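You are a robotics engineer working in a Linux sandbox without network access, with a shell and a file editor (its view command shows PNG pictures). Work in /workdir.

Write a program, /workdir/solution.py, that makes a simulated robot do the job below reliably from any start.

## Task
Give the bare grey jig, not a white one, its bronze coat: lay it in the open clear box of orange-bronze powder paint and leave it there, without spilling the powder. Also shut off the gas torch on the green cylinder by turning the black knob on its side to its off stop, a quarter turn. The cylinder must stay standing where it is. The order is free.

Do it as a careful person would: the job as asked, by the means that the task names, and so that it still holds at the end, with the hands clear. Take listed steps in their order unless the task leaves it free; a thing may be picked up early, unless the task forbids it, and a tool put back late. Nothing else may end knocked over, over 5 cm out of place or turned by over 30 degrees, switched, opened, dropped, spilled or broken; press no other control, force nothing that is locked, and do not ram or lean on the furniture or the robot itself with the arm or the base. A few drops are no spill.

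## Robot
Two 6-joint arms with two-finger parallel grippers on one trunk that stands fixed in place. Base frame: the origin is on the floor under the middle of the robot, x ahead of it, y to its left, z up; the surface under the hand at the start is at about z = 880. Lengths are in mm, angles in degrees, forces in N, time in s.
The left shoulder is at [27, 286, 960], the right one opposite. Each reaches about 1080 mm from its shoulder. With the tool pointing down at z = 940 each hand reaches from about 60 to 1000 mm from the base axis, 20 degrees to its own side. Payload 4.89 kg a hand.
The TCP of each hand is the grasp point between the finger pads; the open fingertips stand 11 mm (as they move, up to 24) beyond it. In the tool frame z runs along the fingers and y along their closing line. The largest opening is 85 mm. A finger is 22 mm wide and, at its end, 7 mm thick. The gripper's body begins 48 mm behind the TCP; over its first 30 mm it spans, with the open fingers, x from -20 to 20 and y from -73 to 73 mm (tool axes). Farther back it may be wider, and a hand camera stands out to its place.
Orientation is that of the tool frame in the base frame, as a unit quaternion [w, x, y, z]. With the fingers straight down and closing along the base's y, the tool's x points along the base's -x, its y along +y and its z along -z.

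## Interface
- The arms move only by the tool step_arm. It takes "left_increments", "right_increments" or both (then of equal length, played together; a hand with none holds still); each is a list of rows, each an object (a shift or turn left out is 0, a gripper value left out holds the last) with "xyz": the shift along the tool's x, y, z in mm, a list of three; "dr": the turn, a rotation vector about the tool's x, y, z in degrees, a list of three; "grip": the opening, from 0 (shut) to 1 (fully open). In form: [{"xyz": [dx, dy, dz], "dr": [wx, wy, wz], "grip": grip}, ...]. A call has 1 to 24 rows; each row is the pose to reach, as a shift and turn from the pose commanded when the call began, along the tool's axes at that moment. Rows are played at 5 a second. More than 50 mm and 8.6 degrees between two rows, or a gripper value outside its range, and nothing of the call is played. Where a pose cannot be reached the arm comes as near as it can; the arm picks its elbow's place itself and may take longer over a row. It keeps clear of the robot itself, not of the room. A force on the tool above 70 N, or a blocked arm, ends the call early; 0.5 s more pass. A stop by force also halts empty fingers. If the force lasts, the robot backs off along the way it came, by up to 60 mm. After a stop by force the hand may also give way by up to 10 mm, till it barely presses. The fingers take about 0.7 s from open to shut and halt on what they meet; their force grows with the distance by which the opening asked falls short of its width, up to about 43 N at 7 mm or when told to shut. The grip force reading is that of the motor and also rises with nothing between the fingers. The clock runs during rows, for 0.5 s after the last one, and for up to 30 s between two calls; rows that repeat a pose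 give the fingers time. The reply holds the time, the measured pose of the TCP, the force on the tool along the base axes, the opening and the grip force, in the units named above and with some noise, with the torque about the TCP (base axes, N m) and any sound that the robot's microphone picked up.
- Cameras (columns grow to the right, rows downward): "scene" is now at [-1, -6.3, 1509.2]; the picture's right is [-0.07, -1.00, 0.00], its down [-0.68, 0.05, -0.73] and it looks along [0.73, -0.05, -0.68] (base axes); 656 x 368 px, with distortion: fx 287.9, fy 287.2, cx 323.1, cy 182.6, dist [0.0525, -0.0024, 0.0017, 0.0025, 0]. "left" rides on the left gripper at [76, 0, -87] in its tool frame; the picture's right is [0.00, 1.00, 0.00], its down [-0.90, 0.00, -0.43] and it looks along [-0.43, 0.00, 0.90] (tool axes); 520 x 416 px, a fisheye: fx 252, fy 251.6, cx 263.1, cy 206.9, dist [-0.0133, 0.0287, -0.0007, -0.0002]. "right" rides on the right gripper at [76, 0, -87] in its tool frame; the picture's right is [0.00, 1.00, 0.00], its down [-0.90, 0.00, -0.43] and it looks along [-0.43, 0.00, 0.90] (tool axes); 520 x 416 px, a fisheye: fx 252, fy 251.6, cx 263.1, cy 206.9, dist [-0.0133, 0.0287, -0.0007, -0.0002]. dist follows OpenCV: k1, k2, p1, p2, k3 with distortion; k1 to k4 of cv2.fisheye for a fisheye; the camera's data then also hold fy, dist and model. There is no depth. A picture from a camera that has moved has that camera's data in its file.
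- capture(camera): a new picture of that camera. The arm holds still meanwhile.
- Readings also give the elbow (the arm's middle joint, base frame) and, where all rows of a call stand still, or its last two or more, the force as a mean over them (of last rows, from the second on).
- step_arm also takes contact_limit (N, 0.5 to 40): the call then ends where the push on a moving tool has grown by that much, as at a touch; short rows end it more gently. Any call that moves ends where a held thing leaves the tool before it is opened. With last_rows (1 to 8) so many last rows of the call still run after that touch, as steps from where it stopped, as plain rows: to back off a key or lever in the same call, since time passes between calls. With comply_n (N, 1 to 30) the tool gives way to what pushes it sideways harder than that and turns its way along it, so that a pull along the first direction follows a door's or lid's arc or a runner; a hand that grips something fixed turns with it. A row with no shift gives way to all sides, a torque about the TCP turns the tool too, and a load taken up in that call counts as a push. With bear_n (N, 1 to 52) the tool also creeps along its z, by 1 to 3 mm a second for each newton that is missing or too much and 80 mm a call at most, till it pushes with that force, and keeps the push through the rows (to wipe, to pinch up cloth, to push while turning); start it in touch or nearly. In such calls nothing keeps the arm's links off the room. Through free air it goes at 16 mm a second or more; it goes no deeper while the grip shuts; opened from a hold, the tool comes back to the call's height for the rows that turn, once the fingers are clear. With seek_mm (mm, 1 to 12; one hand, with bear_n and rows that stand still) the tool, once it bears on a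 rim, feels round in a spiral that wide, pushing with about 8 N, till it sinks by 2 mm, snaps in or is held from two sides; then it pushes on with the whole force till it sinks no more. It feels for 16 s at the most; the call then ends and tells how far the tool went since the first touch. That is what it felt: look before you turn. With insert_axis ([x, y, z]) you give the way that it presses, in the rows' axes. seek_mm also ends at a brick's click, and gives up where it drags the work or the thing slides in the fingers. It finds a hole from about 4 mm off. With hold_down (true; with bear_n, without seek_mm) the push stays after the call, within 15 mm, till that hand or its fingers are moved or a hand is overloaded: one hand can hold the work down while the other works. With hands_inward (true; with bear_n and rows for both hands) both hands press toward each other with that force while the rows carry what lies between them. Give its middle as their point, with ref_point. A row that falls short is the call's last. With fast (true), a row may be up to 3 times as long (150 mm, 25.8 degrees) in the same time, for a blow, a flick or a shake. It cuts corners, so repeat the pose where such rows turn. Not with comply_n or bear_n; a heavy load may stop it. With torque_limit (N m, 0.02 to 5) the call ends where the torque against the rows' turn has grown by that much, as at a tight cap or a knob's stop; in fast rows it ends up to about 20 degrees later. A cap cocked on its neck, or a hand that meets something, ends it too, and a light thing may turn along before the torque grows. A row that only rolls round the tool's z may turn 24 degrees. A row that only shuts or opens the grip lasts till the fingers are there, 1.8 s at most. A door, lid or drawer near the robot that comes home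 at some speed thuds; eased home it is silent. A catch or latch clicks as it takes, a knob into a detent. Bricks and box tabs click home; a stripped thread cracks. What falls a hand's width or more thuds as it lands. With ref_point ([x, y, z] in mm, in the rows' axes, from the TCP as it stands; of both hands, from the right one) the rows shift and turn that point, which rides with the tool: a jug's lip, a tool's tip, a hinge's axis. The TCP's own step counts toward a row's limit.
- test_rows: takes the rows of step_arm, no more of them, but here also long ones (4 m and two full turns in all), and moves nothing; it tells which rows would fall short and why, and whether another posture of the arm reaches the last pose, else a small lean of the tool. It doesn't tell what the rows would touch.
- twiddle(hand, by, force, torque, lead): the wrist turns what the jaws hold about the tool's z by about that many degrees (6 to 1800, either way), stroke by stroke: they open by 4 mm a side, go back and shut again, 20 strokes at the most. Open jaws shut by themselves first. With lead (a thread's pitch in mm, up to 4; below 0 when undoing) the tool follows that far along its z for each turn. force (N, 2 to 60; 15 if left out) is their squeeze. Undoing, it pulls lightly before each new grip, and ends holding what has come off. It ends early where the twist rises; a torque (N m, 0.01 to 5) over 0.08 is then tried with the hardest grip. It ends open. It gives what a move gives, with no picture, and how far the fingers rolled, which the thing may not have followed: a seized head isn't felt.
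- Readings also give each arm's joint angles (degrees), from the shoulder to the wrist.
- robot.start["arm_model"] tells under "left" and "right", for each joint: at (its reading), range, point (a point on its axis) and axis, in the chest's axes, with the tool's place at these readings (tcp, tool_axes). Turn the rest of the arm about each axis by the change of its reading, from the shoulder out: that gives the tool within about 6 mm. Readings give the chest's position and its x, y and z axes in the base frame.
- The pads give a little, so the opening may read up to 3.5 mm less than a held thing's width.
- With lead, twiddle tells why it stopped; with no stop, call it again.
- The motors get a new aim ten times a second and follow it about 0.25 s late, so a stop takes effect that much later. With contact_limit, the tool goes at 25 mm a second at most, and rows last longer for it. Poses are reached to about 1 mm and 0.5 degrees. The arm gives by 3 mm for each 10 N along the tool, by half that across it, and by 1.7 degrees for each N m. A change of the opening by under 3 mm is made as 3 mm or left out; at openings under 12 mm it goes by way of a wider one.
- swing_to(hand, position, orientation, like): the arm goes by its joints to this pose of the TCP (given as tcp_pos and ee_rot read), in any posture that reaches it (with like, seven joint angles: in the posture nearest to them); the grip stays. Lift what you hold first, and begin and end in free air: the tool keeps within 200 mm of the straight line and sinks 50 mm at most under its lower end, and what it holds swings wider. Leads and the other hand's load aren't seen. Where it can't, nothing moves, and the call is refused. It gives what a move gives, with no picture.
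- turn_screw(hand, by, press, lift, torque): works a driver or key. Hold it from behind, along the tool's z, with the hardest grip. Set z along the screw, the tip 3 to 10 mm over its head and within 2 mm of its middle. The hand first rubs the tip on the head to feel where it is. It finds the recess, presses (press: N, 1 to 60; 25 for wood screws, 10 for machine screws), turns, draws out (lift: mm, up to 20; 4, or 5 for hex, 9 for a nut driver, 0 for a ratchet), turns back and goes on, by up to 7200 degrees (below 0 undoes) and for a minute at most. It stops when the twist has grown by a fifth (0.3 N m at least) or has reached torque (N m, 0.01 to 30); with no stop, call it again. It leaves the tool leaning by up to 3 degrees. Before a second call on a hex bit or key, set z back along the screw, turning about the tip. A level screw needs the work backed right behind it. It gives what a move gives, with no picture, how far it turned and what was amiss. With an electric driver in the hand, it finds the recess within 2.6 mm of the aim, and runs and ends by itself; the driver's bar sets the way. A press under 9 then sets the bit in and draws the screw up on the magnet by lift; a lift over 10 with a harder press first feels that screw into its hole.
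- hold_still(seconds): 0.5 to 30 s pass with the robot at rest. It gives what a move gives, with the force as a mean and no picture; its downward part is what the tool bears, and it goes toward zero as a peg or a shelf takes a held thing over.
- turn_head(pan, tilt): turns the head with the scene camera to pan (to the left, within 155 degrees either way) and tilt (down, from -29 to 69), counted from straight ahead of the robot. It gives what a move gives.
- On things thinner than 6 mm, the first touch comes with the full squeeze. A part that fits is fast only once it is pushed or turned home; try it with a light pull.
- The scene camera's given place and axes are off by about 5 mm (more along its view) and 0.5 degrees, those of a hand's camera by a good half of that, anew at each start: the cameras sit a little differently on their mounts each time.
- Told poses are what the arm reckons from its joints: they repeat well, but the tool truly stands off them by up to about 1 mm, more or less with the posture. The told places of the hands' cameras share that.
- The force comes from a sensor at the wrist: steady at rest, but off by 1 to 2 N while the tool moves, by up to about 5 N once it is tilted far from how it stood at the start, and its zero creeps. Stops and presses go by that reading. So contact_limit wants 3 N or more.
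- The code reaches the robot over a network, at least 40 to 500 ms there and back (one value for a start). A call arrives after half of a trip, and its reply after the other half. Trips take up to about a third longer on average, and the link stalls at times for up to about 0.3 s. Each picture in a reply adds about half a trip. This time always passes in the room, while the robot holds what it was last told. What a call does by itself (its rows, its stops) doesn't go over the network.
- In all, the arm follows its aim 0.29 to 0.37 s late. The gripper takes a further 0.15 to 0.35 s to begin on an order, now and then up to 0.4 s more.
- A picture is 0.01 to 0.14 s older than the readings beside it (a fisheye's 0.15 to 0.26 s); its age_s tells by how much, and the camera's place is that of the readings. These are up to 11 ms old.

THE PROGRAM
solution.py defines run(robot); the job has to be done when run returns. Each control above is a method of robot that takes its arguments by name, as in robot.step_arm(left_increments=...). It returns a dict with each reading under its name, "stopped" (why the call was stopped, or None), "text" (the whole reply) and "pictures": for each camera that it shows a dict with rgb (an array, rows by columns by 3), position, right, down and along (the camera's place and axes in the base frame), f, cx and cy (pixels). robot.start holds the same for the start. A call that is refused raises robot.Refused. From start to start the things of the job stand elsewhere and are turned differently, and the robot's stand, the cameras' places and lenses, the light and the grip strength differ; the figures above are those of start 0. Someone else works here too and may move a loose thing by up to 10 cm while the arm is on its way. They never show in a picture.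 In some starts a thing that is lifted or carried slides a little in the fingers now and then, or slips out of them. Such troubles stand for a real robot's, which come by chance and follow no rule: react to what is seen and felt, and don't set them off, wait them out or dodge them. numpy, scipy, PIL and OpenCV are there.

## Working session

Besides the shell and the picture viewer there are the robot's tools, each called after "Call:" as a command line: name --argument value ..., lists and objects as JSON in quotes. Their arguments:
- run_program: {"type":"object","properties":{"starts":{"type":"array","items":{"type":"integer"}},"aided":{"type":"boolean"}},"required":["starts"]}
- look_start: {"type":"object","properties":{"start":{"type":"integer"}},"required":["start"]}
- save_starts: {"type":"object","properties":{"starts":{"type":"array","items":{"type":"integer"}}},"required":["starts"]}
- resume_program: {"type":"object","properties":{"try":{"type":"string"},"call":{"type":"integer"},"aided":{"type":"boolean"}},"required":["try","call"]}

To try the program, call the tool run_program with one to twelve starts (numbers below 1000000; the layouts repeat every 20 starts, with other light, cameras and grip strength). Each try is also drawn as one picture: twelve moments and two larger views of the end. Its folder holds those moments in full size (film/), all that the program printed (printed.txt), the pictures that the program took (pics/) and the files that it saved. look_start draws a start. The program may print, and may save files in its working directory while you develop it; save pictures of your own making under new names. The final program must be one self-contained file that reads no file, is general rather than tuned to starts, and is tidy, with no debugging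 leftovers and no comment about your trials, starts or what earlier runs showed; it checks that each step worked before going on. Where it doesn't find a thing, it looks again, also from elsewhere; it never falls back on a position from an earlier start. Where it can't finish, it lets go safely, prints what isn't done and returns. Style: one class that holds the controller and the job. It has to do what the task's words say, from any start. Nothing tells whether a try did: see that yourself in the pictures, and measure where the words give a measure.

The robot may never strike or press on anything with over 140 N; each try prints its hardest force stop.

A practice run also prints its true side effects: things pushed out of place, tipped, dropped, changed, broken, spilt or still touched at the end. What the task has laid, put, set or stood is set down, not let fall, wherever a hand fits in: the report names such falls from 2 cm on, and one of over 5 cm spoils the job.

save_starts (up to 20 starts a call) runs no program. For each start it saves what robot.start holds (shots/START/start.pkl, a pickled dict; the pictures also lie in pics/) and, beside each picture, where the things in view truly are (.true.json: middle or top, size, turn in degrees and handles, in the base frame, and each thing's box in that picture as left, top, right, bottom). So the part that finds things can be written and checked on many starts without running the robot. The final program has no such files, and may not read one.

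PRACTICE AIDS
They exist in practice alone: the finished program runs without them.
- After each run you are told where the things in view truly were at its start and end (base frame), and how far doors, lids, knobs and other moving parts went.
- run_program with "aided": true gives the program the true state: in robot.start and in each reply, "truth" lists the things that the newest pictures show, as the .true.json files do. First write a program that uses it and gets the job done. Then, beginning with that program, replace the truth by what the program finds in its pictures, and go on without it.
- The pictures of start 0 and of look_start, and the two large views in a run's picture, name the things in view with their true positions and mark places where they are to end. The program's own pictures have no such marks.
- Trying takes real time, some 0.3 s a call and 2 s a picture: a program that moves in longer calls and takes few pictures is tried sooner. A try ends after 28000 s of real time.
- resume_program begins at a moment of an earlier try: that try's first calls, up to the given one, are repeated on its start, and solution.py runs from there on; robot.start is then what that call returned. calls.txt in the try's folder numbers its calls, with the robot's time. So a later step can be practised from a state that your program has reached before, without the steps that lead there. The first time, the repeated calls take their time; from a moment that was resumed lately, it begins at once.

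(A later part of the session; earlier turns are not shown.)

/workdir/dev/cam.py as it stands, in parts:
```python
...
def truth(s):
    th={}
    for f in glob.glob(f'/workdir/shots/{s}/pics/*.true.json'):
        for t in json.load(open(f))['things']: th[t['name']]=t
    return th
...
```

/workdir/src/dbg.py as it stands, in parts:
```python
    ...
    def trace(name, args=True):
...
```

```bash
cd /workdir/dev; python - <<'EOF'
from cam import *
for s in range(20):
    T=truth(s); B=np.array(T['bronze powder box']['centre']); J=T.get('bare jig',{}).get('centre'); C=T.get('gas torch',{}).get('centre')
    print(s,B[:2],T['bronze powder box']['yaw'],round(np.hypot(B[0]-27,B[1]-286)),J,C,end=' | ' if s%2==0 else '\n')
EOF
```

```text
0 [833.   0.] -81.0 855 [439.0, 129.0, 883.0] None | 1 [828.  25.] 39.0 842 [479.0, 175.0, 883.0] [769.0, -162.0, 1109.0]
2 [809. 109.] 83.0 802 [476.0, 166.0, 888.0] [769.0, -112.0, 1109.0] | 3 [818. 118.] 76.0 809 [549.0, 23.0, 888.0] [769.0, -62.0, 1109.0]
4 [759. 201.] -4.0 737 [356.0, 37.0, 883.0] [719.0, -62.0, 1109.0] | 5 [822. 189.] -118.0 801 [455.0, 169.0, 888.0] [769.0, -62.0, 1109.0]
6 [829.  -4.] 17.0 853 [455.0, -82.0, 888.0] [769.0, -162.0, 1109.0] | 7 [802.  85.] -84.0 801 [460.0, -67.0, 883.0] [769.0, -62.0, 1109.0]
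8 [833. 143.] 58.0 819 [589.0, -92.0, 888.0] None | 9 [652.  58.] -158.0 665 [501.0, -59.0, 883.0] [819.0, -62.0, 1109.0]
10 [780.  67.] 164.0 784 [526.0, 10.0, 883.0] [719.0, -112.0, 1109.0] | 11 [548. -10.] -166.0 599 [504.0, 88.0, 888.0] [719.0, -162.0, 1109.0]
12 [565.  38.] 0.0 592 [475.0, 189.0, 883.0] [719.0, -62.0, 1109.0] | 13 [822.  49.] -100.0 830 [563.0, -222.0, 888.0] None
14 [839. 109.] -180.0 831 [610.0, 63.0, 888.0] [769.0, -62.0, 1109.0] | 15 [835. 163.] 106.0 817 [402.0, 76.0, 888.0] [769.0, -62.0, 1109.0]
16 [834.  79.] -98.0 833 [603.0, 342.0, 888.0] [769.0, -62.0, 1109.0] | 17 [867. 148.] 82.0 851 [585.0, 165.0, 883.0] None
18 [852.  20.] -91.0 867 [538.0, -5.0, 883.0] [769.0, -112.0, 1109.0] | 19 [802. -14.] -83.0 831 [422.0, -103.0, 888.0] None
```

Call:
run_program --starts '[0]'

```text
start 0: the program ran to its end; ended at 167 s after 86 calls; force stops 0; side effects: none; picture: runs/008_start0/film.png
truly, at the start (base frame, mm): bare jig middle [439.0, 129.0, 883.0], turned 63.0 degrees; bronze powder box middle [833.0, 0.0, 896.0], turned -81.0 degrees; gas valve knob middle [761.0, -132.0, 1076.0], turned to 90.0 degrees (shut 0.0, open 180.0); locking forceps middle [694.0, 142.0, 886.0], turned -76.0 degrees
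truly, at the end (base frame, mm): bare jig middle [831.0, 0.0, 890.0], turned 98.0 degrees; bronze powder box middle [833.0, 0.0, 896.0], turned -81.0 degrees; gas valve knob middle [761.0, -132.0, 1076.0], turned to 0.0 degrees (shut 0.0, open 180.0); locking forceps middle [694.0, 142.0, 886.0], turned -76.0 degrees; forceps ring handle middle [706.0, 164.0, 885.0], turned to 0.0 degrees (shut 0.0, open 24.0); jig middle [732.0, 36.0, 889.0], turned -76.0 degrees; bead string middle [685.0, 435.0, 896.0], turned -89.0 degrees; bead string middle [685.0, 431.0, 888.0], turned -89.0 degrees; bead string middle [686.0, 444.0, 896.0], turned -89.0 degrees; powder box latch middle [823.0, 65.0, 891.0], turned to 115.0 degrees (shut 0.0, open 115.0); gas torch middle [769.0, -162.0, 1109.0], turned -75.0 degrees; igniter button middle [762.0, -169.0, 1096.0], slid to -0.0 (shut 0.0, open 5.0)
truly, parts that move: gas valve knob turns from 0 (shut) to 180 (open) degrees: 90 at the start, -0 to 90 on the way, 0 at the end; forceps ring handle turns from 0 (shut) to 24 (open) degrees: 0 at the start, 0 to 0 on the way, 0 at the end; igniter button slides from 0 (shut) to 5 (open) mm: -0 at the start, -0 to -0 on the way, -0 at the end; powder box latch turns from 0 (shut) to 115 (open) degrees: 115 at the start, 115 to 115 on the way, 115 at the end; powder box latch turns from 0 (shut) to 115 (open) degrees: 115 at the start, 115 to 115 on the way, 115 at the end; injector plunger slides from 0 (shut) to 125 (open) mm: -0 at the start, -0 to -0 on the way, -0 at the end; powder box latch turns from 0 (shut) to 115 (open) degrees: 115 at the start, 115 to 115 on the way, 115 at the end; powder box latch turns from 0 (shut) to 115 (open) degrees: -0 at the start, -0 to -0 on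 the way, -0 at the end
Done: shutting off the torch.
Done: laying the bare jig in the bronze powder.
```

```bash
cd /workdir; cat $(ls -d runs/*_start0 | tail -1)/trace.txt | cut -c1-220
```

```text
3 t8.0 p0 travel ([300.0, 520.0, 1280.0],0) -> None w 85.3
7 t14.8 p1 travel ([450.0, 150.0, 1100.0],0) -> None w 85.3
7 t14.8 p1 spot_cylinder  -> [790.0, -170.0, 880.0] w 85.3
8 t19.0 p1 travel ([545.7, -258.9, 1066.0],20) -> None w 85.3
15 t30.6 p3 refine_torch  -> {foot=[766.1, -155.7, 879.9] azimuth=104.31 knob=[760.5, -133.9, 1075.9] score=0.81} w 85.3
15 t30.6 p3 fit_torch  -> {foot=[766.1, -155.7, 879.9] azimuth=104.31 knob=[760.5, -133.9, 1075.9] score=0.81} w 85.3
16 t33.8 p3 travel ([596.1, 94.3, 1199.9],-60) -> None w 85.3
17 t36.9 p3 swing  -> None w 85.3
27 t54.6 p6 refine_torch  -> {foot=[766.3, -156.0, 880.5] azimuth=104.76 knob=[760.6, -134.3, 1076.5] score=0.64} w 85.3
32 t62.6 p6 grip_knob  -> True w 26.0
33 t66.6 p6 roll_hand (80,5) -> False w 26.0
34 STOPPED stopped in row 9 (left hand): the torque grew by the amount asked; the commanded pose is now the measured one
34 t69.3 p6 roll_hand (18,1.50) -> True w 26.0
35 t70.3 p6 roll_hand (2.50,2.50) -> False w 26.0
35 t70.3 p6 turn_knob  -> True w 26.0
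41 t79.8 p7 flame_shows  -> False w 85.3
43 t85.2 p7 swing  -> None w 85.3
45 t88.5 p7 travel ([450.0, 150.0, 1100.0],0) -> None w 85.3
48 t94.8 p7 travel ([300.0, 520.0, 1280.0],0) -> None w 85.3
52 t101.5 p8 travel ([450.0, 150.0, 1100.0],0) -> None w 85.3
52 t101.5 p8 spot_box  -> {place=[853.0, -12.0, 895.9] yaw=-87.00 score=0.53} w 85.3
53 t105.5 p8 travel ([814.6, 12.5, 1029.9],-30) -> None w 85.3
55 t106.7 p9 spot_box  -> {place=[833.5, 0.0, 895.9] yaw=-81.00 score=0.87} w 85.3
55 t106.7 p9 find_box  -> {place=[833.5, 0.0, 895.9] yaw=-81.00 score=0.87} w 85.3
56 t111.1 p9 travel ([488.0, 110.0, 1059.9],0) -> None w 85.3
58 t112.3 p10 fit_jig  -> {place=[673.5, 505.0, 884.9] yaw=58.00 roll=0 score=0.69 head=0.62 hook=0.12 whiteness=-0.27} w 85.3
58 t112.3 p10 fit_jig  -> {place=[452.0, 142.5, 884.9] yaw=62.00 roll=-84 score=1.30 head=0.78 hook=0.86 whiteness=-0.05} w 85.3
58 t112.3 p10 fit_jig  -> {place=[316.0, 107.5, 884.9] yaw=-76.00 roll=0 score=0.44 head=0.44 hook=0.00 whiteness=-0.34} w 85.3
58 t112.3 p10 fit_jig  -> {place=[723.0, -419.0, 884.9] yaw=-90.00 roll=-84 score=0.41 head=0.32 hook=0.16 whiteness=0.48} w 85.3
58 t112.3 p10 fit_jig  -> {place=[311.0, 131.0, 884.9] yaw=136.00 roll=0 score=0.50 head=0.26 hook=0.40 whiteness=-0.21} w 85.3
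58 t112.3 p10 fit_jig  -> {place=[692.0, -264.5, 884.9] yaw=130.00 roll=0 score=0.31 head=0.31 hook=0.00 whiteness=0.12} w 85.3
58 t112.3 p10 fit_jig  -> {place=[655.5, -180.0, 884.9] yaw=128.00 roll=0 score=0.38 head=0.38 hook=-0.00 whiteness=0.19} w 85.3
58 t112.3 p10 fit_jig  -> {place=[685.5, 217.5, 884.9] yaw=138.00 roll=-84 score=0.54 head=0.50 hook=0.06 whiteness=0.02} w 85.3
59 t117.2 p10 travel ([400.0, 142.5, 959.9],0) -> None w 85.3
61 t118.4 p11 fit_jig  -> {place=[451.2, 144.1, 884.9] yaw=66.00 roll=-84 score=1.32 head=0.78 hook=0.89 whiteness=-0.18} w 85.3
61 t118.4 p11 find_jig  -> {place=[451.2, 144.1, 884.9] yaw=66.00 roll=-84 score=1.32 head=0.78 hook=0.89 whiteness=-0.18} w 85.3
63 t124.8 p11 travel ([451.2, 144.1, 943.9],66.00) -> None w 35.9
65 t125.9 p12 fit_jig  -> {place=[451.6, 142.1, 884.9] yaw=64.00 roll=-84 score=0.97 head=0.89 hook=0.13 whiteness=-0.09} w 35.9
67 STOPPED stopped in row 8 (left hand): the force on the tool changed by as much as was asked; the commanded pose now lies on the row's line, as far along as the tool got
67 t130.2 p12 feel_down (896.87) -> -0.47 w 35.9
71 t136.0 p12 pick_jig  -> True w 17.6
71 t136.0 p12 release_pose  -> ([830.8, 16.8, 948.9],99.00) w 17.6
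72 t141.4 p12 travel ([830.8, 16.8, 948.9],99.00) -> None w 17.6
75 t143.7 p13 spot_box  -> {place=[833.5, -1.5, 895.9] yaw=-81.00 score=0.87} w 17.6
75 t143.7 p13 release_pose  -> ([830.8, 15.3, 948.9],99.00) w 17.6
76 t145.4 p13 travel ([830.8, 15.3, 948.9],99.00) -> None w 17.6
77 STOPPED stopped in row 12 (left hand): the force on the tool changed by as much as was asked; the commanded pose now lies on the row's line, as far along as the tool go
77 t148.5 p13 feel_down (905.87) -> 6.63 w 17.6
79 t152.0 p13 lay_jig  -> True w 24.4
80 t157.3 p13 travel ([791.1, 23.0, 989.9],-30) -> None w 24.4
83 t160.3 p14 spot_box  -> {place=[836.5, -1.5, 895.9] yaw=-81.00 score=0.78} w 84.8
83 t160.3 p14 grey_in_powder  -> 165 w 84.8
83 t160.3 p14 jig_lies_in  -> True w 84.8
85 t165.8 p14 travel ([450.0, 150.0, 1100.0],0) -> None w 84.8
mounts [0.91, 0.86, 0.59, 0.67, 0.79, 0.79, 0.75, 0.78, 0.82, 0.82] [0.8, -1.6, 3.7]
```

View /workdir/runs/008_start0/film.png

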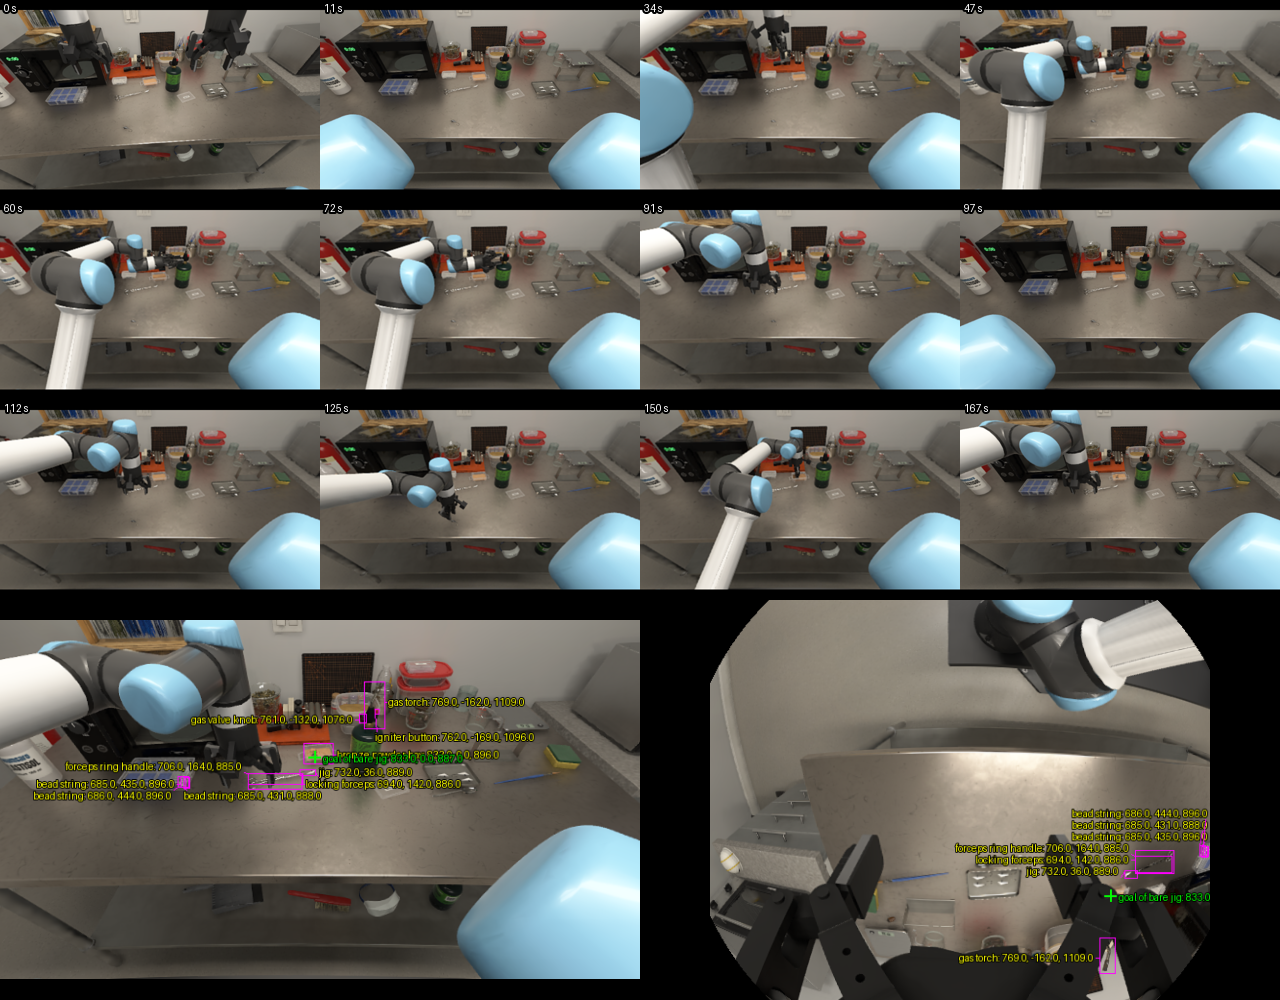

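Call:
run_program --starts '[101,104,105,106,109,111,112,113,114,116]'

```text
start 101: the program ran to its end; ended at 430 s after 216 calls; force stops 0; side effects: none; picture: runs/009_start101/film.png
truly, at the start (base frame, mm): bare jig middle [479.0, 175.0, 883.0], turned 173.0 degrees; bronze powder box middle [828.0, 25.0, 896.0], turned 39.0 degrees; gas valve knob middle [761.0, -132.0, 1076.0], turned to 90.0 degrees (shut 0.0, open 180.0); locking forceps middle [694.0, 142.0, 886.0], turned -76.0 degrees; forceps ring handle middle [706.0, 164.0, 885.0], turned to 0.0 degrees (shut 0.0, open 24.0)
truly, at the end (base frame, mm): bare jig middle [819.0, 26.0, 892.0], turned -123.0 degrees; bronze powder box middle [828.0, 25.0, 896.0], turned 39.0 degrees; gas valve knob middle [761.0, -132.0, 1076.0], turned to -0.0 degrees (shut 0.0, open 180.0); locking forceps middle [694.0, 142.0, 886.0], turned -76.0 degrees; forceps ring handle middle [706.0, 164.0, 885.0], turned to 0.0 degrees (shut 0.0, open 24.0); jig middle [732.0, 36.0, 889.0], turned -76.0 degrees; powder box latch middle [777.0, -17.0, 891.0], turned to 115.0 degrees (shut 0.0, open 115.0); bead string middle [685.0, 435.0, 896.0], turned -89.0 degrees; bead string middle [685.0, 431.0, 888.0], turned -89.0 degrees; bead string middle [686.0, 444.0, 896.0], turned -89.0 degrees; gas torch middle [769.0, -162.0, 1109.0], turned -75.0 degrees; igniter button middle [762.0, -169.0, 1096.0], slid to -0.0 (shut 0.0, open 5.0)
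truly, parts that move: gas valve knob turns from 0 (shut) to 180 (open) degrees: 90 at the start, -0 to 90 on the way, -0 at the end; forceps ring handle turns from 0 (shut) to 24 (open) degrees: 0 at the start, 0 to 0 on the way, 0 at the end; igniter button slides from 0 (shut) to 5 (open) mm: -0 at the start, -0 to -0 on the way, -0 at the end; powder box latch turns from 0 (shut) to 115 (open) degrees: 115 at the start, -0 to 115 on the way, 115 at the end; powder box latch turns from 0 (shut) to 115 (open) degrees: 115 at the start, 115 to 115 on the way, 115 at the end; powder box latch turns from 0 (shut) to 115 (open) degrees: 115 at the start, 115 to 115 on the way, 115 at the end; injector plunger slides from 0 (shut) to 125 (open) mm: -0 at the start, -0 to -0 on the way, -0 at the end; powder box latch turns from 0 (shut) to 115 (open) degrees: -0 at the start, -0 to -0 on the way, -0 at the end
Done: shutting off the torch.
Done: laying the bare jig in the bronze powder.

start 104: the program ran to its end; ended at 190 s after 89 calls; force stops 0; side effects: none; picture: runs/009_start104/film.png
truly, at the start (base frame, mm): bare jig middle [356.0, 37.0, 883.0], turned -104.0 degrees; bronze powder box middle [759.0, 201.0, 896.0], turned -4.0 degrees; gas valve knob middle [711.0, -32.0, 1076.0], turned to 90.0 degrees (shut 0.0, open 180.0); igniter button middle [712.0, -69.0, 1096.0], slid to -0.0 (shut 0.0, open 5.0); gas torch middle [719.0, -62.0, 1109.0], turned -75.0 degrees; locking forceps middle [644.0, 242.0, 886.0], turned -76.0 degrees; forceps ring handle middle [656.0, 264.0, 885.0], turned to 0.0 degrees (shut 0.0, open 24.0); bronze powder box lid middle [615.0, -130.0, 881.0], turned -70.0 degrees; propane cylinder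 middle [717.0, -54.0, 963.0], turned -75.0 degrees; jig middle [682.0, 136.0, 889.0], turned -76.0 degrees
truly, at the end (base frame, mm): bare jig middle [762.0, 204.0, 890.0], turned 180.0 degrees; bronze powder box middle [759.0, 201.0, 896.0], turned -4.0 degrees; gas valve knob middle [711.0, -31.0, 1076.0], turned to 0.0 degrees (shut 0.0, open 180.0); locking forceps middle [644.0, 242.0, 886.0], turned -76.0 degrees; jig middle [682.0, 136.0, 889.0], turned -76.0 degrees; forceps ring handle middle [656.0, 264.0, 885.0], turned to 0.0 degrees (shut 0.0, open 24.0); powder box latch middle [693.0, 206.0, 891.0], turned to 115.0 degrees (shut 0.0, open 115.0); gas torch middle [720.0, -62.0, 1109.0], turned -75.0 degrees; igniter button middle [712.0, -69.0, 1096.0], slid to -0.0 (shut 0.0, open 5.0); propane cylinder middle [717.0, -54.0, 963.0], turned -75.0 degrees; bronze powder box lid middle [615.0, -130.0, 881.0], turned -70.0 degrees; powder box latch middle [825.0, 196.0, 891.0], turned to 115.0 degrees (shut 0.0, open 115.0); powder box latch middle [820.0, 273.0, 902.0], turned to -0.0 degrees (shut 0.0, open 115.0)
truly, parts that move: gas valve knob turns from 0 (shut) to 180 (open) degrees: 90 at the start, -0 to 90 on the way, 0 at the end; igniter button slides from 0 (shut) to 5 (open) mm: -0 at the start, -0 to -0 on the way, -0 at the end; forceps ring handle turns from 0 (shut) to 24 (open) degrees: 0 at the start, 0 to 0 on the way, 0 at the end; powder box latch turns from 0 (shut) to 115 (open) degrees: 115 at the start, 115 to 115 on the way, 115 at the end; injector plunger slides from 0 (shut) to 125 (open) mm: -0 at the start, -0 to -0 on the way, -0 at the end; powder box latch turns from 0 (shut) to 115 (open) degrees: 115 at the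 start, 115 to 115 on the way, 115 at the end; powder box latch turns from 0 (shut) to 115 (open) degrees: 115 at the start, 115 to 115 on the way, 115 at the end; powder box latch turns from 0 (shut) to 115 (open) degrees: -0 at the start, -0 to -0 on the way, -0 at the end
Done: shutting off the torch.
Done: laying the bare jig in the bronze powder.

start 105: the program ran to its end; ended at 163 s after 86 calls; force stops 0; side effects: none; picture: runs/009_start105/film.png
truly, at the start (base frame, mm): bare jig middle [455.0, 169.0, 888.0], turned -45.0 degrees; bronze powder box middle [822.0, 189.0, 896.0], turned -118.0 degrees; gas valve knob middle [761.0, -32.0, 1076.0], turned to 90.0 degrees (shut 0.0, open 180.0); locking forceps middle [694.0, 242.0, 886.0], turned -76.0 degrees; forceps ring handle middle [706.0, 263.0, 885.0], turned to 0.0 degrees (shut 0.0, open 24.0); igniter button middle [762.0, -69.0, 1096.0], slid to -0.0 (shut 0.0, open 5.0)
truly, at the end (base frame, mm): bare jig middle [822.0, 188.0, 893.0], turned 61.0 degrees; bronze powder box middle [822.0, 189.0, 896.0], turned -118.0 degrees; gas valve knob middle [761.0, -31.0, 1076.0], turned to -0.0 degrees (shut 0.0, open 180.0); locking forceps middle [694.0, 242.0, 886.0], turned -76.0 degrees; forceps ring handle middle [706.0, 263.0, 885.0], turned to 0.0 degrees (shut 0.0, open 24.0); jig middle [732.0, 136.0, 889.0], turned -76.0 degrees; gas torch middle [770.0, -62.0, 1109.0], turned -75.0 degrees; powder box latch middle [791.0, 130.0, 891.0], turned to 115.0 degrees (shut 0.0, open 115.0); propane cylinder middle [767.0, -54.0, 963.0], turned -75.0 degrees; bronze powder box lid middle [665.0, -130.0, 881.0], turned -70.0 degrees
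truly, parts that move: gas valve knob turns from 0 (shut) to 180 (open) degrees: 90 at the start, -0 to 90 on the way, -0 at the end; forceps ring handle turns from 0 (shut) to 24 (open) degrees: 0 at the start, 0 to 0 on the way, 0 at the end; igniter button slides from 0 (shut) to 5 (open) mm: -0 at the start, -0 to -0 on the way, -0 at the end; powder box latch turns from 0 (shut) to 115 (open) degrees: 115 at the start, 115 to 115 on the way, 115 at the end; injector plunger slides from 0 (shut) to 125 (open) mm: -0 at the start, -0 to -0 on the way, -0 at the end; powder box latch turns from 0 (shut) to 115 (open) degrees: 115 at the start, 115 to 115 on the way, 115 at the end; powder box latch turns from 0 (shut) to 115 (open) degrees: 115 at the start, 115 to 115 on the way, 115 at the end; powder box latch turns from 0 (shut) to 115 (open) degrees: -0 at the start, -0 to -0 on the way, -0 at the end
Done: shutting off the torch.
Done: laying the bare jig in the bronze powder.

start 106: the program ran to its end; ended at 176 s after 86 calls; force stops 0; side effects: none; picture: runs/009_start106/film.png
truly, at the start (base frame, mm): bare jig middle [455.0, -82.0, 888.0], turned -106.0 degrees; bronze powder box middle [829.0, -4.0, 896.0], turned 16.0 degrees; gas valve knob middle [761.0, -132.0, 1076.0], turned to 90.0 degrees (shut 0.0, open 180.0); igniter button middle [762.0, -169.0, 1096.0], slid to -0.0 (shut 0.0, open 5.0); gas torch middle [769.0, -162.0, 1109.0], turned -75.0 degrees; bronze powder box lid middle [665.0, -230.0, 881.0], turned -70.0 degrees; propane cylinder middle [766.0, -154.0, 963.0], turned -75.0 degrees; locking forceps middle [694.0, 142.0, 886.0], turned -76.0 degrees; forceps ring handle middle [706.0, 163.0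, 885.0], turned to 0.0 degrees (shut 0.0, open 24.0); teaspoon middle [635.0, -420.0, 887.0], turned -82.0 degrees; jig middle [682.0, -400.0, 887.0], turned -85.0 degrees; bead string middle [685.0, 435.0, 896.0], turned -89.0 degrees; bead string middle [685.0, 431.0, 888.0], turned -89.0 degrees; bead string middle [686.0, 444.0, 896.0], turned -89.0 degrees; jig middle [713.0, -398.0, 887.0], turned -89.0 degrees
truly, at the end (base frame, mm): bare jig middle [823.0, -6.0, 893.0], turned -163.0 degrees; bronze powder box middle [829.0, -4.0, 896.0], turned 16.0 degrees; gas valve knob middle [760.0, -132.0, 1076.0], turned to -0.0 degrees (shut 0.0, open 180.0); locking forceps middle [694.0, 142.0, 886.0], turned -76.0 degrees; forceps ring handle middle [706.0, 163.0, 885.0], turned to 0.0 degrees (shut 0.0, open 24.0); jig middle [732.0, 36.0, 889.0], turned -76.0 degrees; powder box latch middle [766.0, -23.0, 891.0], turned to 115.0 degrees (shut 0.0, open 115.0); bead string middle [685.0, 435.0, 896.0], turned -89.0 degrees; bead string middle [685.0, 431.0, 888.0], turned -89.0 degrees; bead string middle [686.0, 444.0, 896.0], turned -89.0 degrees; gas torch middle [769.0, -162.0, 1109.0], turned -75.0 degrees
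truly, parts that move: gas valve knob turns from 0 (shut) to 180 (open) degrees: 90 at the start, -0 to 90.1 on the way, -0 at the end; igniter button slides from 0 (shut) to 5 (open) mm: -0 at the start, -0 to -0 on the way, -0 at the end; forceps ring handle turns from 0 (shut) to 24 (open) degrees: 0 at the start, 0 to 0 on the way, 0 at the end; powder box latch turns from 0 (shut) to 115 (open) degrees: 115 at the start, 115 to 115 on the way, 115 at the end; powder box latch turns from 0 (shut) to 115 (open) degrees: 115 at the start, 115 to 115 on the way, 115 at the end; powder box latch turns from 0 (shut) to 115 (open) degrees: 115 at the start, 115 to 115 on the way, 115 at the end; injector plunger slides from 0 (shut) to 125 (open) mm: -0 at the start, -0 to -0 on the way, -0 at the end; powder box latch turns from 0 (shut) to 115 (open) degrees: -0 at the start, -0 to -0 on the way, -0 at the end
Done: shutting off the torch.
Done: laying the bare jig in the bronze powder.

start 109: the program ran to its end; ended at 176 s after 86 calls; force stops 0; side effects: none; picture: runs/009_start109/film.png
truly, at the start (base frame, mm): bare jig middle [501.0, -59.0, 883.0], turned -55.0 degrees; bronze powder box middle [652.0, 58.0, 896.0], turned -158.0 degrees; gas valve knob middle [811.0, -32.0, 1076.0], turned to 90.0 degrees (shut 0.0, open 180.0)
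truly, at the end (base frame, mm): bare jig middle [651.0, 55.0, 890.0], turned 23.0 degrees; bronze powder box middle [652.0, 58.0, 896.0], turned -158.0 degrees; gas valve knob middle [811.0, -32.0, 1076.0], turned to -0.0 degrees (shut 0.0, open 180.0); powder box latch middle [591.0, 33.0, 891.0], turned to 115.0 degrees (shut 0.0, open 115.0); powder box latch middle [714.0, 82.0, 891.0], turned to 115.0 degrees (shut 0.0, open 115.0); locking forceps middle [744.0, 242.0, 886.0], turned -76.0 degrees; forceps ring handle middle [756.0, 263.0, 885.0], turned to 0.0 degrees (shut 0.0, open 24.0); jig middle [782.0, 136.0, 889.0], turned -76.0 degrees; gas torch middle [819.0, -62.0, 1109.0], turned -75.0 degrees; bronze powder box lid middle [715.0, -130.0, 881.0], turned -70.0 degrees; propane cylinder middle [817.0, -54.0, 963.0], turned -75.0 degrees
truly, parts that move: gas valve knob turns from 0 (shut) to 180 (open) degrees: 90 at the start, -0 to 90 on the way, -0 at the end; forceps ring handle turns from 0 (shut) to 24 (open) degrees: 0 at the start, 0 to 0 on the way, 0 at the end; igniter button slides from 0 (shut) to 5 (open) mm: -0 at the start, -0 to -0 on the way, -0 at the end; powder box latch turns from 0 (shut) to 115 (open) degrees: 115 at the start, 115 to 115 on the way, 115 at the end; injector plunger slides from 0 (shut) to 125 (open) mm: -0 at the start, -0 to -0 on the way, -0 at the end; powder box latch turns from 0 (shut) to 115 (open) degrees: 115 at the start, 115 to 115 on the way, 115 at the end; powder box latch turns from 0 (shut) to 115 (open) degrees: 115 at the start, 115 to 115 on the way, 115 at the end
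Done: shutting off the torch.
Done: laying the bare jig in the bronze powder.

start 111: the program ran to its end; ended at 159 s after 86 calls; force stops 0; side effects: none; picture: runs/009_start111/film.png
truly, at the start (base frame, mm): bare jig middle [504.0, 88.0, 888.0], turned 9.0 degrees; bronze powder box middle [548.0, -10.0, 896.0], turned -166.0 degrees; gas valve knob middle [711.0, -132.0, 1076.0], turned to 90.0 degrees (shut 0.0, open 180.0); igniter button middle [712.0, -169.0, 1096.0], slid to -0.0 (shut 0.0, open 5.0); gas torch middle [719.0, -162.0, 1109.0], turned -75.0 degrees; propane cylinder middle [717.0, -154.0, 963.0], turned -75.0 degrees; bronze powder box lid middle [615.0, -230.0, 881.0], turned -70.0 degrees
truly, at the end (base frame, mm): bare jig middle [547.0, -8.0, 893.0], turned 6.0 degrees; bronze powder box middle [548.0, -10.0, 896.0], turned -166.0 degrees; gas valve knob middle [711.0, -131.0, 1076.0], turned to -0.0 degrees (shut 0.0, open 180.0); powder box latch middle [484.0, -26.0, 891.0], turned to 115.0 degrees (shut 0.0, open 115.0); locking forceps middle [644.0, 142.0, 886.0], turned -76.0 degrees; forceps ring handle middle [656.0, 164.0, 885.0], turned to 0.0 degrees (shut 0.0, open 24.0); powder box latch middle [612.0, 6.0, 891.0], turned to 115.0 degrees (shut 0.0, open 115.0); jig middle [682.0, 36.0, 889.0], turned -76.0 degrees; bead string middle [635.0, 435.0, 896.0], turned -89.0 degrees; bead string middle [635.0, 431.0, 888.0], turned -89.0 degrees; bead string middle [636.0, 444.0, 896.0], turned -89.0 degrees; bead string middle [637.0, 440.0, 888.0], turned -89.0 degrees; gas torch middle [720.0, -162.0, 1109.0], turned -75.0 degrees; bead string middle [637.0, 449.0, 888.0], turned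 -89.0 degrees; pearl white powder box lid middle [816.0, 223.0, 903.0], turned -86.0 degrees; propane cylinder middle [717.0, -154.0, 963.0], turned -75.0 degrees
truly, parts that move: gas valve knob turns from 0 (shut) to 180 (open) degrees: 90 at the start, -0 to 90 on the way, -0 at the end; igniter button slides from 0 (shut) to 5 (open) mm: -0 at the start, -0 to -0 on the way, -0 at the end; forceps ring handle turns from 0 (shut) to 24 (open) degrees: 0 at the start, 0 to 0 on the way, 0 at the end; powder box latch turns from 0 (shut) to 115 (open) degrees: 115 at the start, 115 to 115 on the way, 115 at the end; injector plunger slides from 0 (shut) to 125 (open) mm: -0 at the start, -0 to -0 on the way, -0 at the end; powder box latch turns from 0 (shut) to 115 (open) degrees: 115 at the start, 115 to 115 on the way, 115 at the end; powder box latch turns from 0 (shut) to 115 (open) degrees: 115 at the start, 115 to 115 on the way, 115 at the end
Done: shutting off the torch.
Done: laying the bare jig in the bronze powder.

start 112: the program ran to its end; ended at 955 s after 440 calls; force stops 0; side effects: none; picture: runs/009_start112/film.png
truly, at the start (base frame, mm): bare jig middle [475.0, 190.0, 883.0], turned 118.0 degrees; bronze powder box middle [565.0, 38.0, 896.0], turned 0.0 degrees; gas valve knob middle [711.0, -32.0, 1076.0], turned to 90.0 degrees (shut 0.0, open 180.0); igniter button middle [712.0, -69.0, 1096.0], slid to -0.0 (shut 0.0, open 5.0); gas torch middle [719.0, -62.0, 1109.0], turned -75.0 degrees; powder box latch middle [499.0, 38.0, 891.0], turned to 115.0 degrees (shut 0.0, open 115.0); bronze powder box lid middle [615.0, -130.0, 881.0], turned -70.0 degrees
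truly, at the end (base frame, mm): bare jig middle [511.0, 178.0, 883.0], turned 114.0 degrees; bronze powder box middle [565.0, 38.0, 896.0], turned 0.0 degrees; gas valve knob middle [711.0, -31.0, 1076.0], turned to 0.0 degrees (shut 0.0, open 180.0); powder box latch middle [499.0, 38.0, 891.0], turned to 115.0 degrees (shut 0.0, open 115.0); powder box latch middle [631.0, 38.0, 891.0], turned to 115.0 degrees (shut 0.0, open 115.0); locking forceps middle [644.0, 242.0, 886.0], turned -76.0 degrees; jig middle [682.0, 136.0, 889.0], turned -76.0 degrees; forceps ring handle middle [656.0, 264.0, 885.0], turned to 0.0 degrees (shut 0.0, open 24.0); gas torch middle [720.0, -62.0, 1109.0], turned -76.0 degrees; igniter button middle [712.0, -69.0, 1096.0], slid to -0.0 (shut 0.0, open 5.0); propane cylinder middle [717.0, -53.0, 963.0], turned -76.0 degrees; bronze powder box lid middle [615.0, -130.0, 881.0], turned -70.0 degrees
truly, parts that move: gas valve knob turns from 0 (shut) to 180 (open) degrees: 90 at the start, -0 to 90 on the way, 0 at the end; igniter button slides from 0 (shut) to 5 (open) mm: -0 at the start, -0 to -0 on the way, -0 at the end; powder box latch turns from 0 (shut) to 115 (open) degrees: 115 at the start, -0 to 115 on the way, 115 at the end; forceps ring handle turns from 0 (shut) to 24 (open) degrees: 0 at the start, 0 to 0 on the way, 0 at the end; injector plunger slides from 0 (shut) to 125 (open) mm: -0 at the start, -0 to -0 on the way, -0 at the end; powder box latch turns from 0 (shut) to 115 (open) degrees: 115 at the start, 115 to 115 on the way, 115 at the end; powder box latch turns from 0 (shut) to 115 (open) degrees: 115 at the start, 115 to 115 on the way, 115 at the end; powder box latch turns from 0 (shut) to 115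 (open) degrees: -0 at the start, -0 to -0 on the way, -0 at the end
Done: shutting off the torch.
Not done: laying the bare jig in the bronze powder: the jig could not be brought to the box

start 113: the program ran to its end; ended at 161 s after 87 calls; force stops 0; side effects: none; picture: runs/009_start113/film.png
truly, at the start (base frame, mm): bare jig middle [563.0, -222.0, 888.0], turned -55.0 degrees; bronze powder box middle [822.0, 49.0, 896.0], turned -100.0 degrees; gas valve knob middle [761.0, -132.0, 1076.0], turned to 90.0 degrees (shut 0.0, open 180.0); igniter button middle [762.0, -169.0, 1096.0], slid to -0.0 (shut 0.0, open 5.0); gas torch middle [769.0, -162.0, 1109.0], turned -75.0 degrees; bronze powder box lid middle [665.0, -230.0, 881.0], turned -70.0 degrees; propane cylinder middle [766.0, -154.0, 963.0], turned -75.0 degrees; teaspoon middle [635.0, -420.0, 887.0], turned -82.0 degrees; jig middle [682.0, -400.0, 887.0], turned -85.0 degrees; jig middle [713.0, -398.0, 887.0], turned -89.0 degrees
truly, at the end (base frame, mm): bare jig middle [818.0, 50.0, 893.0], turned -96.0 degrees; bronze powder box middle [822.0, 49.0, 896.0], turned -100.0 degrees; gas valve knob middle [760.0, -132.0, 1076.0], turned to -0.0 degrees (shut 0.0, open 180.0); locking forceps middle [694.0, 142.0, 886.0], turned -76.0 degrees; forceps ring handle middle [706.0, 163.0, 885.0], turned to 0.0 degrees (shut 0.0, open 24.0); jig middle [732.0, 36.0, 889.0], turned -76.0 degrees; bead string middle [685.0, 435.0, 896.0], turned -89.0 degrees; bead string middle [685.0, 431.0, 888.0], turned -89.0 degrees; bead string middle [686.0, 444.0, 896.0], turned -89.0 degrees; powder box latch middle [834.0, 114.0, 891.0], turned to 115.0 degrees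 (shut 0.0, open 115.0); gas torch middle [769.0, -162.0, 1109.0], turned -75.0 degrees; igniter button middle [762.0, -169.0, 1096.0], slid to -0.0 (shut 0.0, open 5.0); powder box latch middle [810.0, -16.0, 891.0], turned to 115.0 degrees (shut 0.0, open 115.0)
truly, parts that move: gas valve knob turns from 0 (shut) to 180 (open) degrees: 90 at the start, -0 to 90.1 on the way, -0 at the end; igniter button slides from 0 (shut) to 5 (open) mm: -0 at the start, -0 to -0 on the way, -0 at the end; forceps ring handle turns from 0 (shut) to 24 (open) degrees: 0 at the start, 0 to 0 on the way, 0 at the end; powder box latch turns from 0 (shut) to 115 (open) degrees: 115 at the start, 115 to 115 on the way, 115 at the end; powder box latch turns from 0 (shut) to 115 (open) degrees: 115 at the start, 115 to 115 on the way, 115 at the end; powder box latch turns from 0 (shut) to 115 (open) degrees: 115 at the start, 115 to 115 on the way, 115 at the end; injector plunger slides from 0 (shut) to 125 (open) mm: -0 at the start, -0 to -0 on the way, -0 at the end; powder box latch turns from 0 (shut) to 115 (open) degrees: -0 at the start, -0 to -0 on the way, -0 at the end
Done: shutting off the torch.
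Done: laying the bare jig in the bronze powder.

start 114: the program ran to its end; ended at 262 s after 145 calls; force stops 0; side effects: none; picture: runs/009_start114/film.png
truly, at the start (base frame, mm): bare jig middle [610.0, 63.0, 888.0], turned 140.0 degrees; bronze powder box middle [839.0, 109.0, 896.0], turned -180.0 degrees; gas valve knob middle [761.0, -32.0, 1076.0], turned to 90.0 degrees (shut 0.0, open 180.0); gas torch middle [769.0, -62.0, 1109.0], turned -75.0 degrees
truly, at the end (base frame, mm): bare jig middle [842.0, 110.0, 889.0], turned -179.0 degrees; bronze powder box middle [839.0, 109.0, 896.0], turned -180.0 degrees; gas valve knob middle [761.0, -32.0, 1076.0], turned to -0.0 degrees (shut 0.0, open 180.0); locking forceps middle [694.0, 242.0, 886.0], turned -76.0 degrees; forceps ring handle middle [706.0, 263.0, 885.0], turned to 0.0 degrees (shut 0.0, open 24.0); jig middle [732.0, 136.0, 889.0], turned -76.0 degrees; gas torch middle [769.0, -62.0, 1109.0], turned -75.0 degrees; powder box latch middle [773.0, 109.0, 891.0], turned to 115.0 degrees (shut 0.0, open 115.0); propane cylinder middle [766.0, -54.0, 963.0], turned -75.0 degrees; bronze powder box lid middle [665.0, -130.0, 881.0], turned -70.0 degrees
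truly, parts that move: gas valve knob turns from 0 (shut) to 180 (open) degrees: 90 at the start, -0 to 90 on the way, -0 at the end; forceps ring handle turns from 0 (shut) to 24 (open) degrees: 0 at the start, 0 to 0 on the way, 0 at the end; igniter button slides from 0 (shut) to 5 (open) mm: -0 at the start, -0 to -0 on the way, -0 at the end; powder box latch turns from 0 (shut) to 115 (open) degrees: 115 at the start, -0 to 115 on the way, 115 at the end; powder box latch turns from 0 (shut) to 115 (open) degrees: 115 at the start, 115 to 115 on the way, 115 at the end; powder box latch turns from 0 (shut) to 115 (open) degrees: 115 at the start, 115 to 115 on the way, 115 at the end; injector plunger slides from 0 (shut) to 125 (open) mm: -0 at the start, -0 to -0 on the way, -0 at the end; powder box latch turns from 0 (shut) to 115 (open) degrees: -0 at the start, -0 to -0 on the way, -0 at the end
Done: shutting off the torch.
Done: laying the bare jig in the bronze powder.

start 116: the program ran to its end; ended at 295 s after 145 calls; force stops 0; side effects: none; picture: runs/009_start116/film.png
truly, at the start (base frame, mm): bare jig middle [603.0, 342.0, 888.0], turned 105.0 degrees; bronze powder box middle [834.0, 79.0, 896.0], turned -98.0 degrees; gas valve knob middle [761.0, -32.0, 1076.0], turned to 90.0 degrees (shut 0.0, open 180.0); igniter button middle [762.0, -69.0, 1096.0], slid to -0.0 (shut 0.0, open 5.0); gas torch middle [769.0, -62.0, 1109.0], turned -75.0 degrees; bronze powder box lid middle [665.0, -130.0, 881.0], turned -70.0 degrees; locking forceps middle [694.0, 242.0, 886.0], turned -76.0 degrees; propane cylinder middle [766.0, -54.0, 963.0], turned -75.0 degrees; forceps ring handle middle [706.0, 263.0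, 885.0], turned to 0.0 degrees (shut 0.0, open 24.0); teaspoon middle [635.0, -320.0, 887.0], turned -82.0 degrees
truly, at the end (base frame, mm): bare jig middle [603.0, 342.0, 888.0], turned 105.0 degrees; bronze powder box middle [834.0, 79.0, 896.0], turned -98.0 degrees; gas valve knob middle [761.0, -32.0, 1076.0], turned to -0.0 degrees (shut 0.0, open 180.0); locking forceps middle [694.0, 242.0, 886.0], turned -76.0 degrees; forceps ring handle middle [706.0, 263.0, 885.0], turned to 0.0 degrees (shut 0.0, open 24.0); jig middle [732.0, 136.0, 889.0], turned -76.0 degrees; gas torch middle [769.0, -62.0, 1109.0], turned -75.0 degrees; propane cylinder middle [767.0, -54.0, 963.0], turned -75.0 degrees; bronze powder box lid middle [665.0, -130.0, 881.0], turned -70.0 degrees; powder box latch middle [843.0, 144.0, 891.0], turned to 115.0 degrees (shut 0.0, open 115.0)
truly, parts that move: gas valve knob turns from 0 (shut) to 180 (open) degrees: 90 at the start, -0 to 90 on the way, -0 at the end; igniter button slides from 0 (shut) to 5 (open) mm: -0 at the start, -0 to -0 on the way, -0 at the end; forceps ring handle turns from 0 (shut) to 24 (open) degrees: 0 at the start, 0 to 0 on the way, 0 at the end; powder box latch turns from 0 (shut) to 115 (open) degrees: 115 at the start, 115 to 115 on the way, 115 at the end; powder box latch turns from 0 (shut) to 115 (open) degrees: 115 at the start, 115 to 115 on the way, 115 at the end; injector plunger slides from 0 (shut) to 125 (open) mm: -0 at the start, -0 to -0 on the way, -0 at the end; powder box latch turns from 0 (shut) to 115 (open) degrees: 115 at the start, 115 to 115 on the way, 115 at the end; powder box latch turns from 0 (shut) to 115 (open) degrees: -0 at the start, -0 to -0 on the way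, -0 at the end
Done: shutting off the torch.
Not done: laying the bare jig in the bronze powder: the jig could not be brought to the box
```

```bash
cd /workdir/runs; cat > /workdir/dev/tr.sh <<'EOF'
# brief trace of the jig part
sed -n '/find_box/,$p' $1/trace.txt | grep -v 'travel\|release_pose\|as much as was asked' | awk '{ if ($4=="fit_jig") { if (last!="" && $1!=n) print last; last=$0; n=$1 } else { if (last!="" && $4!="find_jig") print last; last=""; print } }' | sed 's/ -> / /; s/place=//; s/, 88[45]\.[0-9]\]/]/; s/, 89[56]\.[0-9]\]/]/; s/whiteness/wh/; s/ t[0-9.]* / /' | cut -c1-150
EOF
for s in 116 114; do echo == $s; sh ../dev/tr.sh 009_start$s | head -22; done; echo == 112;  sh ../dev/tr.sh 009_start112 | head -20
```

```text
== 116
55 p9 find_box  {[835.0, 79.5] yaw=81.00 score=0.88} w 85.3
58 p10 fit_jig  {[316.5, 130.5] yaw=132.00 roll=0 score=0.48 head=0.22 hook=0.43 wh=-0.21} w 85.3
61 p11 find_jig  {[600.3, 359.6] yaw=104.00 roll=0 score=1.21 head=0.71 hook=0.84 wh=-0.17} w 85.3
65 p12 fit_jig  {[598.9, 357.6] yaw=106.00 roll=0 score=0.89 head=0.31 hook=0.96 wh=-0.48} w 36.5
65 p12 pick_jig  False w 36.5
69 p13 fit_jig  {[697.8, 306.6] yaw=102.00 roll=-84 score=0.51 head=0.31 hook=0.34 wh=0.18} w 85.3
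72 p14 find_jig  {[600.2, 359.4] yaw=104.00 roll=0 score=1.20 head=0.70 hook=0.82 wh=-0.16} w 85.3
76 p15 fit_jig  {[598.8, 358.0] yaw=106.00 roll=0 score=0.87 head=0.29 hook=0.97 wh=-0.50} w 36.7
76 p15 pick_jig  False w 36.7
80 p16 fit_jig  {[494.2, 356.4] yaw=162.00 roll=0 score=0.19 head=0.12 hook=0.12 wh=0.23} w 85.3
83 p17 find_jig  {[600.1, 359.0] yaw=104.00 roll=0 score=1.22 head=0.71 hook=0.85 wh=-0.13} w 85.3
87 p18 fit_jig  {[598.7, 358.2] yaw=106.00 roll=0 score=0.87 head=0.28 hook=0.97 wh=-0.47} w 36.7
87 p18 pick_jig  False w 36.7
91 p19 fit_jig  {[669.1, 175.0] yaw=112.00 roll=0 score=0.12 head=0.12 hook=0.00 wh=0.16} w 85.3
94 p20 find_jig  {[600.0, 359.2] yaw=104.00 roll=0 score=1.17 head=0.67 hook=0.83 wh=-0.11} w 85.3
98 p21 fit_jig  {[598.6, 358.4] yaw=106.00 roll=0 score=0.91 head=0.33 hook=0.96 wh=-0.48} w 35.9
98 p21 pick_jig  False w 35.9
102 p22 fit_jig  {[462.5, 370.7] yaw=-72.00 roll=0 score=0.21 head=0.14 hook=0.12 wh=0.50} w 84.8
105 p23 find_jig  {[600.5, 359.5] yaw=104.00 roll=0 score=1.23 head=0.71 hook=0.86 wh=-0.18} w 84.8
109 p24 fit_jig  {[599.1, 358.1] yaw=106.00 roll=0 score=0.84 head=0.29 hook=0.92 wh=-0.47} w 35.9
109 p24 pick_jig  False w 35.9
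113 p25 fit_jig  {[517.0, 288.0] yaw=172.00 roll=0 score=0.21 head=0.18 hook=0.04 wh=0.35} w 84.8
== 114
55 p9 find_box  {[841.0, 108.0] yaw=0.00 score=0.86} w 85.2
58 p10 fit_jig  {[307.0, 34.0] yaw=-142.00 roll=0 score=0.70 head=0.20 hook=0.83 wh=-0.17} w 85.2
61 p11 fit_jig  {[637.0, -376.5] yaw=-106.00 roll=0 score=0.45 head=0.41 hook=0.07 wh=-0.10} w 85.2
64 p12 fit_jig  {[711.5, -161.0] yaw=-74.00 roll=-84 score=0.37 head=0.30 hook=0.10 wh=0.25} w 85.2
67 p13 fit_jig  {[336.0, -389.0] yaw=-96.00 roll=-84 score=0.35 head=0.29 hook=0.10 wh=-0.08} w 85.2
70 p14 fit_jig  {[356.0, 311.5] yaw=-82.00 roll=0 score=0.73 head=0.46 hook=0.44 wh=0.32} w 85.2
73 p15 fit_jig  {[351.6, 331.1] yaw=-84.00 roll=84 score=0.74 head=0.50 hook=0.40 wh=0.29} w 85.2
76 p16 fit_jig  {[312.0, 147.5] yaw=-116.00 roll=-84 score=0.32 head=0.23 hook=0.16 wh=-0.14} w 85.2
79 p17 fit_jig  {[772.0, 121.5] yaw=98.00 roll=0 score=0.57 head=0.58 hook=-0.00 wh=0.28} w 85.2
82 p18 find_jig  {[598.0, 73.6] yaw=140.00 roll=0 score=1.14 head=0.61 hook=0.89 wh=-0.40} w 85.2
86 p19 fit_jig  {[596.0, 74.0] yaw=140.00 roll=0 score=1.08 head=0.54 hook=0.91 wh=-0.39} w 36.0
88 p19 feel_down (897.61) -1.51 w 36.0
92 p19 pick_jig  True w 9.6
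96 p20 spot_box  {[835.0, 108.0] yaw=0.00 score=0.59} w 9.6
100 p21 spot_box  None w 9.6
100 p21 lay_jig  False w 9.6
102 p21 feel_down (899.61) 0.09 w 9.6
104 p21 set_jig_down  [597.2, 71.8, 950.0] w 36.0
110 p22 spot_box  {[844.0, 114.0] yaw=0.00 score=0.44} w 36.0
114 p23 spot_box  {[841.0, 108.0] yaw=0.00 score=0.86} w 85.2
114 p23 find_box  {[841.0, 108.0] yaw=0.00 score=0.86} w 85.2
117 p24 fit_jig  {[658.7, -117.2] yaw=78.00 roll=-84 score=0.42 head=0.32 hook=0.16 wh=0.36} w 85.2
== 112
76 p12 find_box  {[566.5, 39.0] yaw=0.00 score=0.86} w 85.3
79 p13 fit_jig  {[673.0, 191.5] yaw=106.00 roll=-84 score=0.42 head=0.36 hook=0.10 wh=0.17} w 85.3
82 p14 find_jig  {[467.1, 208.3] yaw=122.00 roll=-84 score=1.28 head=0.72 hook=0.93 wh=-0.22} w 85.3
86 p15 fit_jig  {[468.7, 208.1] yaw=120.00 roll=-84 score=1.24 head=0.75 hook=0.83 wh=-0.34} w 36.4
88 p15 feel_down (896.11) -0.31 w 36.7
92 p15 pick_jig  True w 17.6
96 p16 spot_box  {[562.0, 34.5] yaw=-9.00 score=0.67} w 17.3
100 p17 spot_box  {[560.5, 42.0] yaw=6.00 score=0.64} w 17.3
104 p18 spot_box  {[560.5, 33.0] yaw=-12.00 score=0.61} w 17.3
108 p19 spot_box  {[560.5, 42.0] yaw=6.00 score=0.62} w 17.3
108 p19 lay_jig  False w 17.3
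110 p19 feel_down (898.11) 0.99 w 17.3
112 p19 set_jig_down  [467.7, 205.0, 948.4] w 36.7
118 p20 spot_box  {[574.0, 42.0] yaw=0.00 score=0.68} w 36.4
122 p21 spot_box  {[566.5, 39.0] yaw=0.00 score=0.86} w 85.0
122 p21 find_box  {[566.5, 39.0] yaw=0.00 score=0.86} w 85.0
125 p22 fit_jig  {[494.7, 49.0] yaw=108.00 roll=84 score=0.48 head=0.39 hook=0.14 wh=0.29} w 85.0
128 p23 find_jig  {[468.6, 206.9] yaw=124.00 roll=-84 score=1.26 head=0.72 hook=0.91 wh=-0.25} w 85.0
132 p24 fit_jig  {[469.0, 206.7] yaw=124.00 roll=-84 score=1.23 head=0.71 hook=0.87 wh=-0.36} w 36.0
134 p24 feel_down (896.11) -0.11 w 36.4
```

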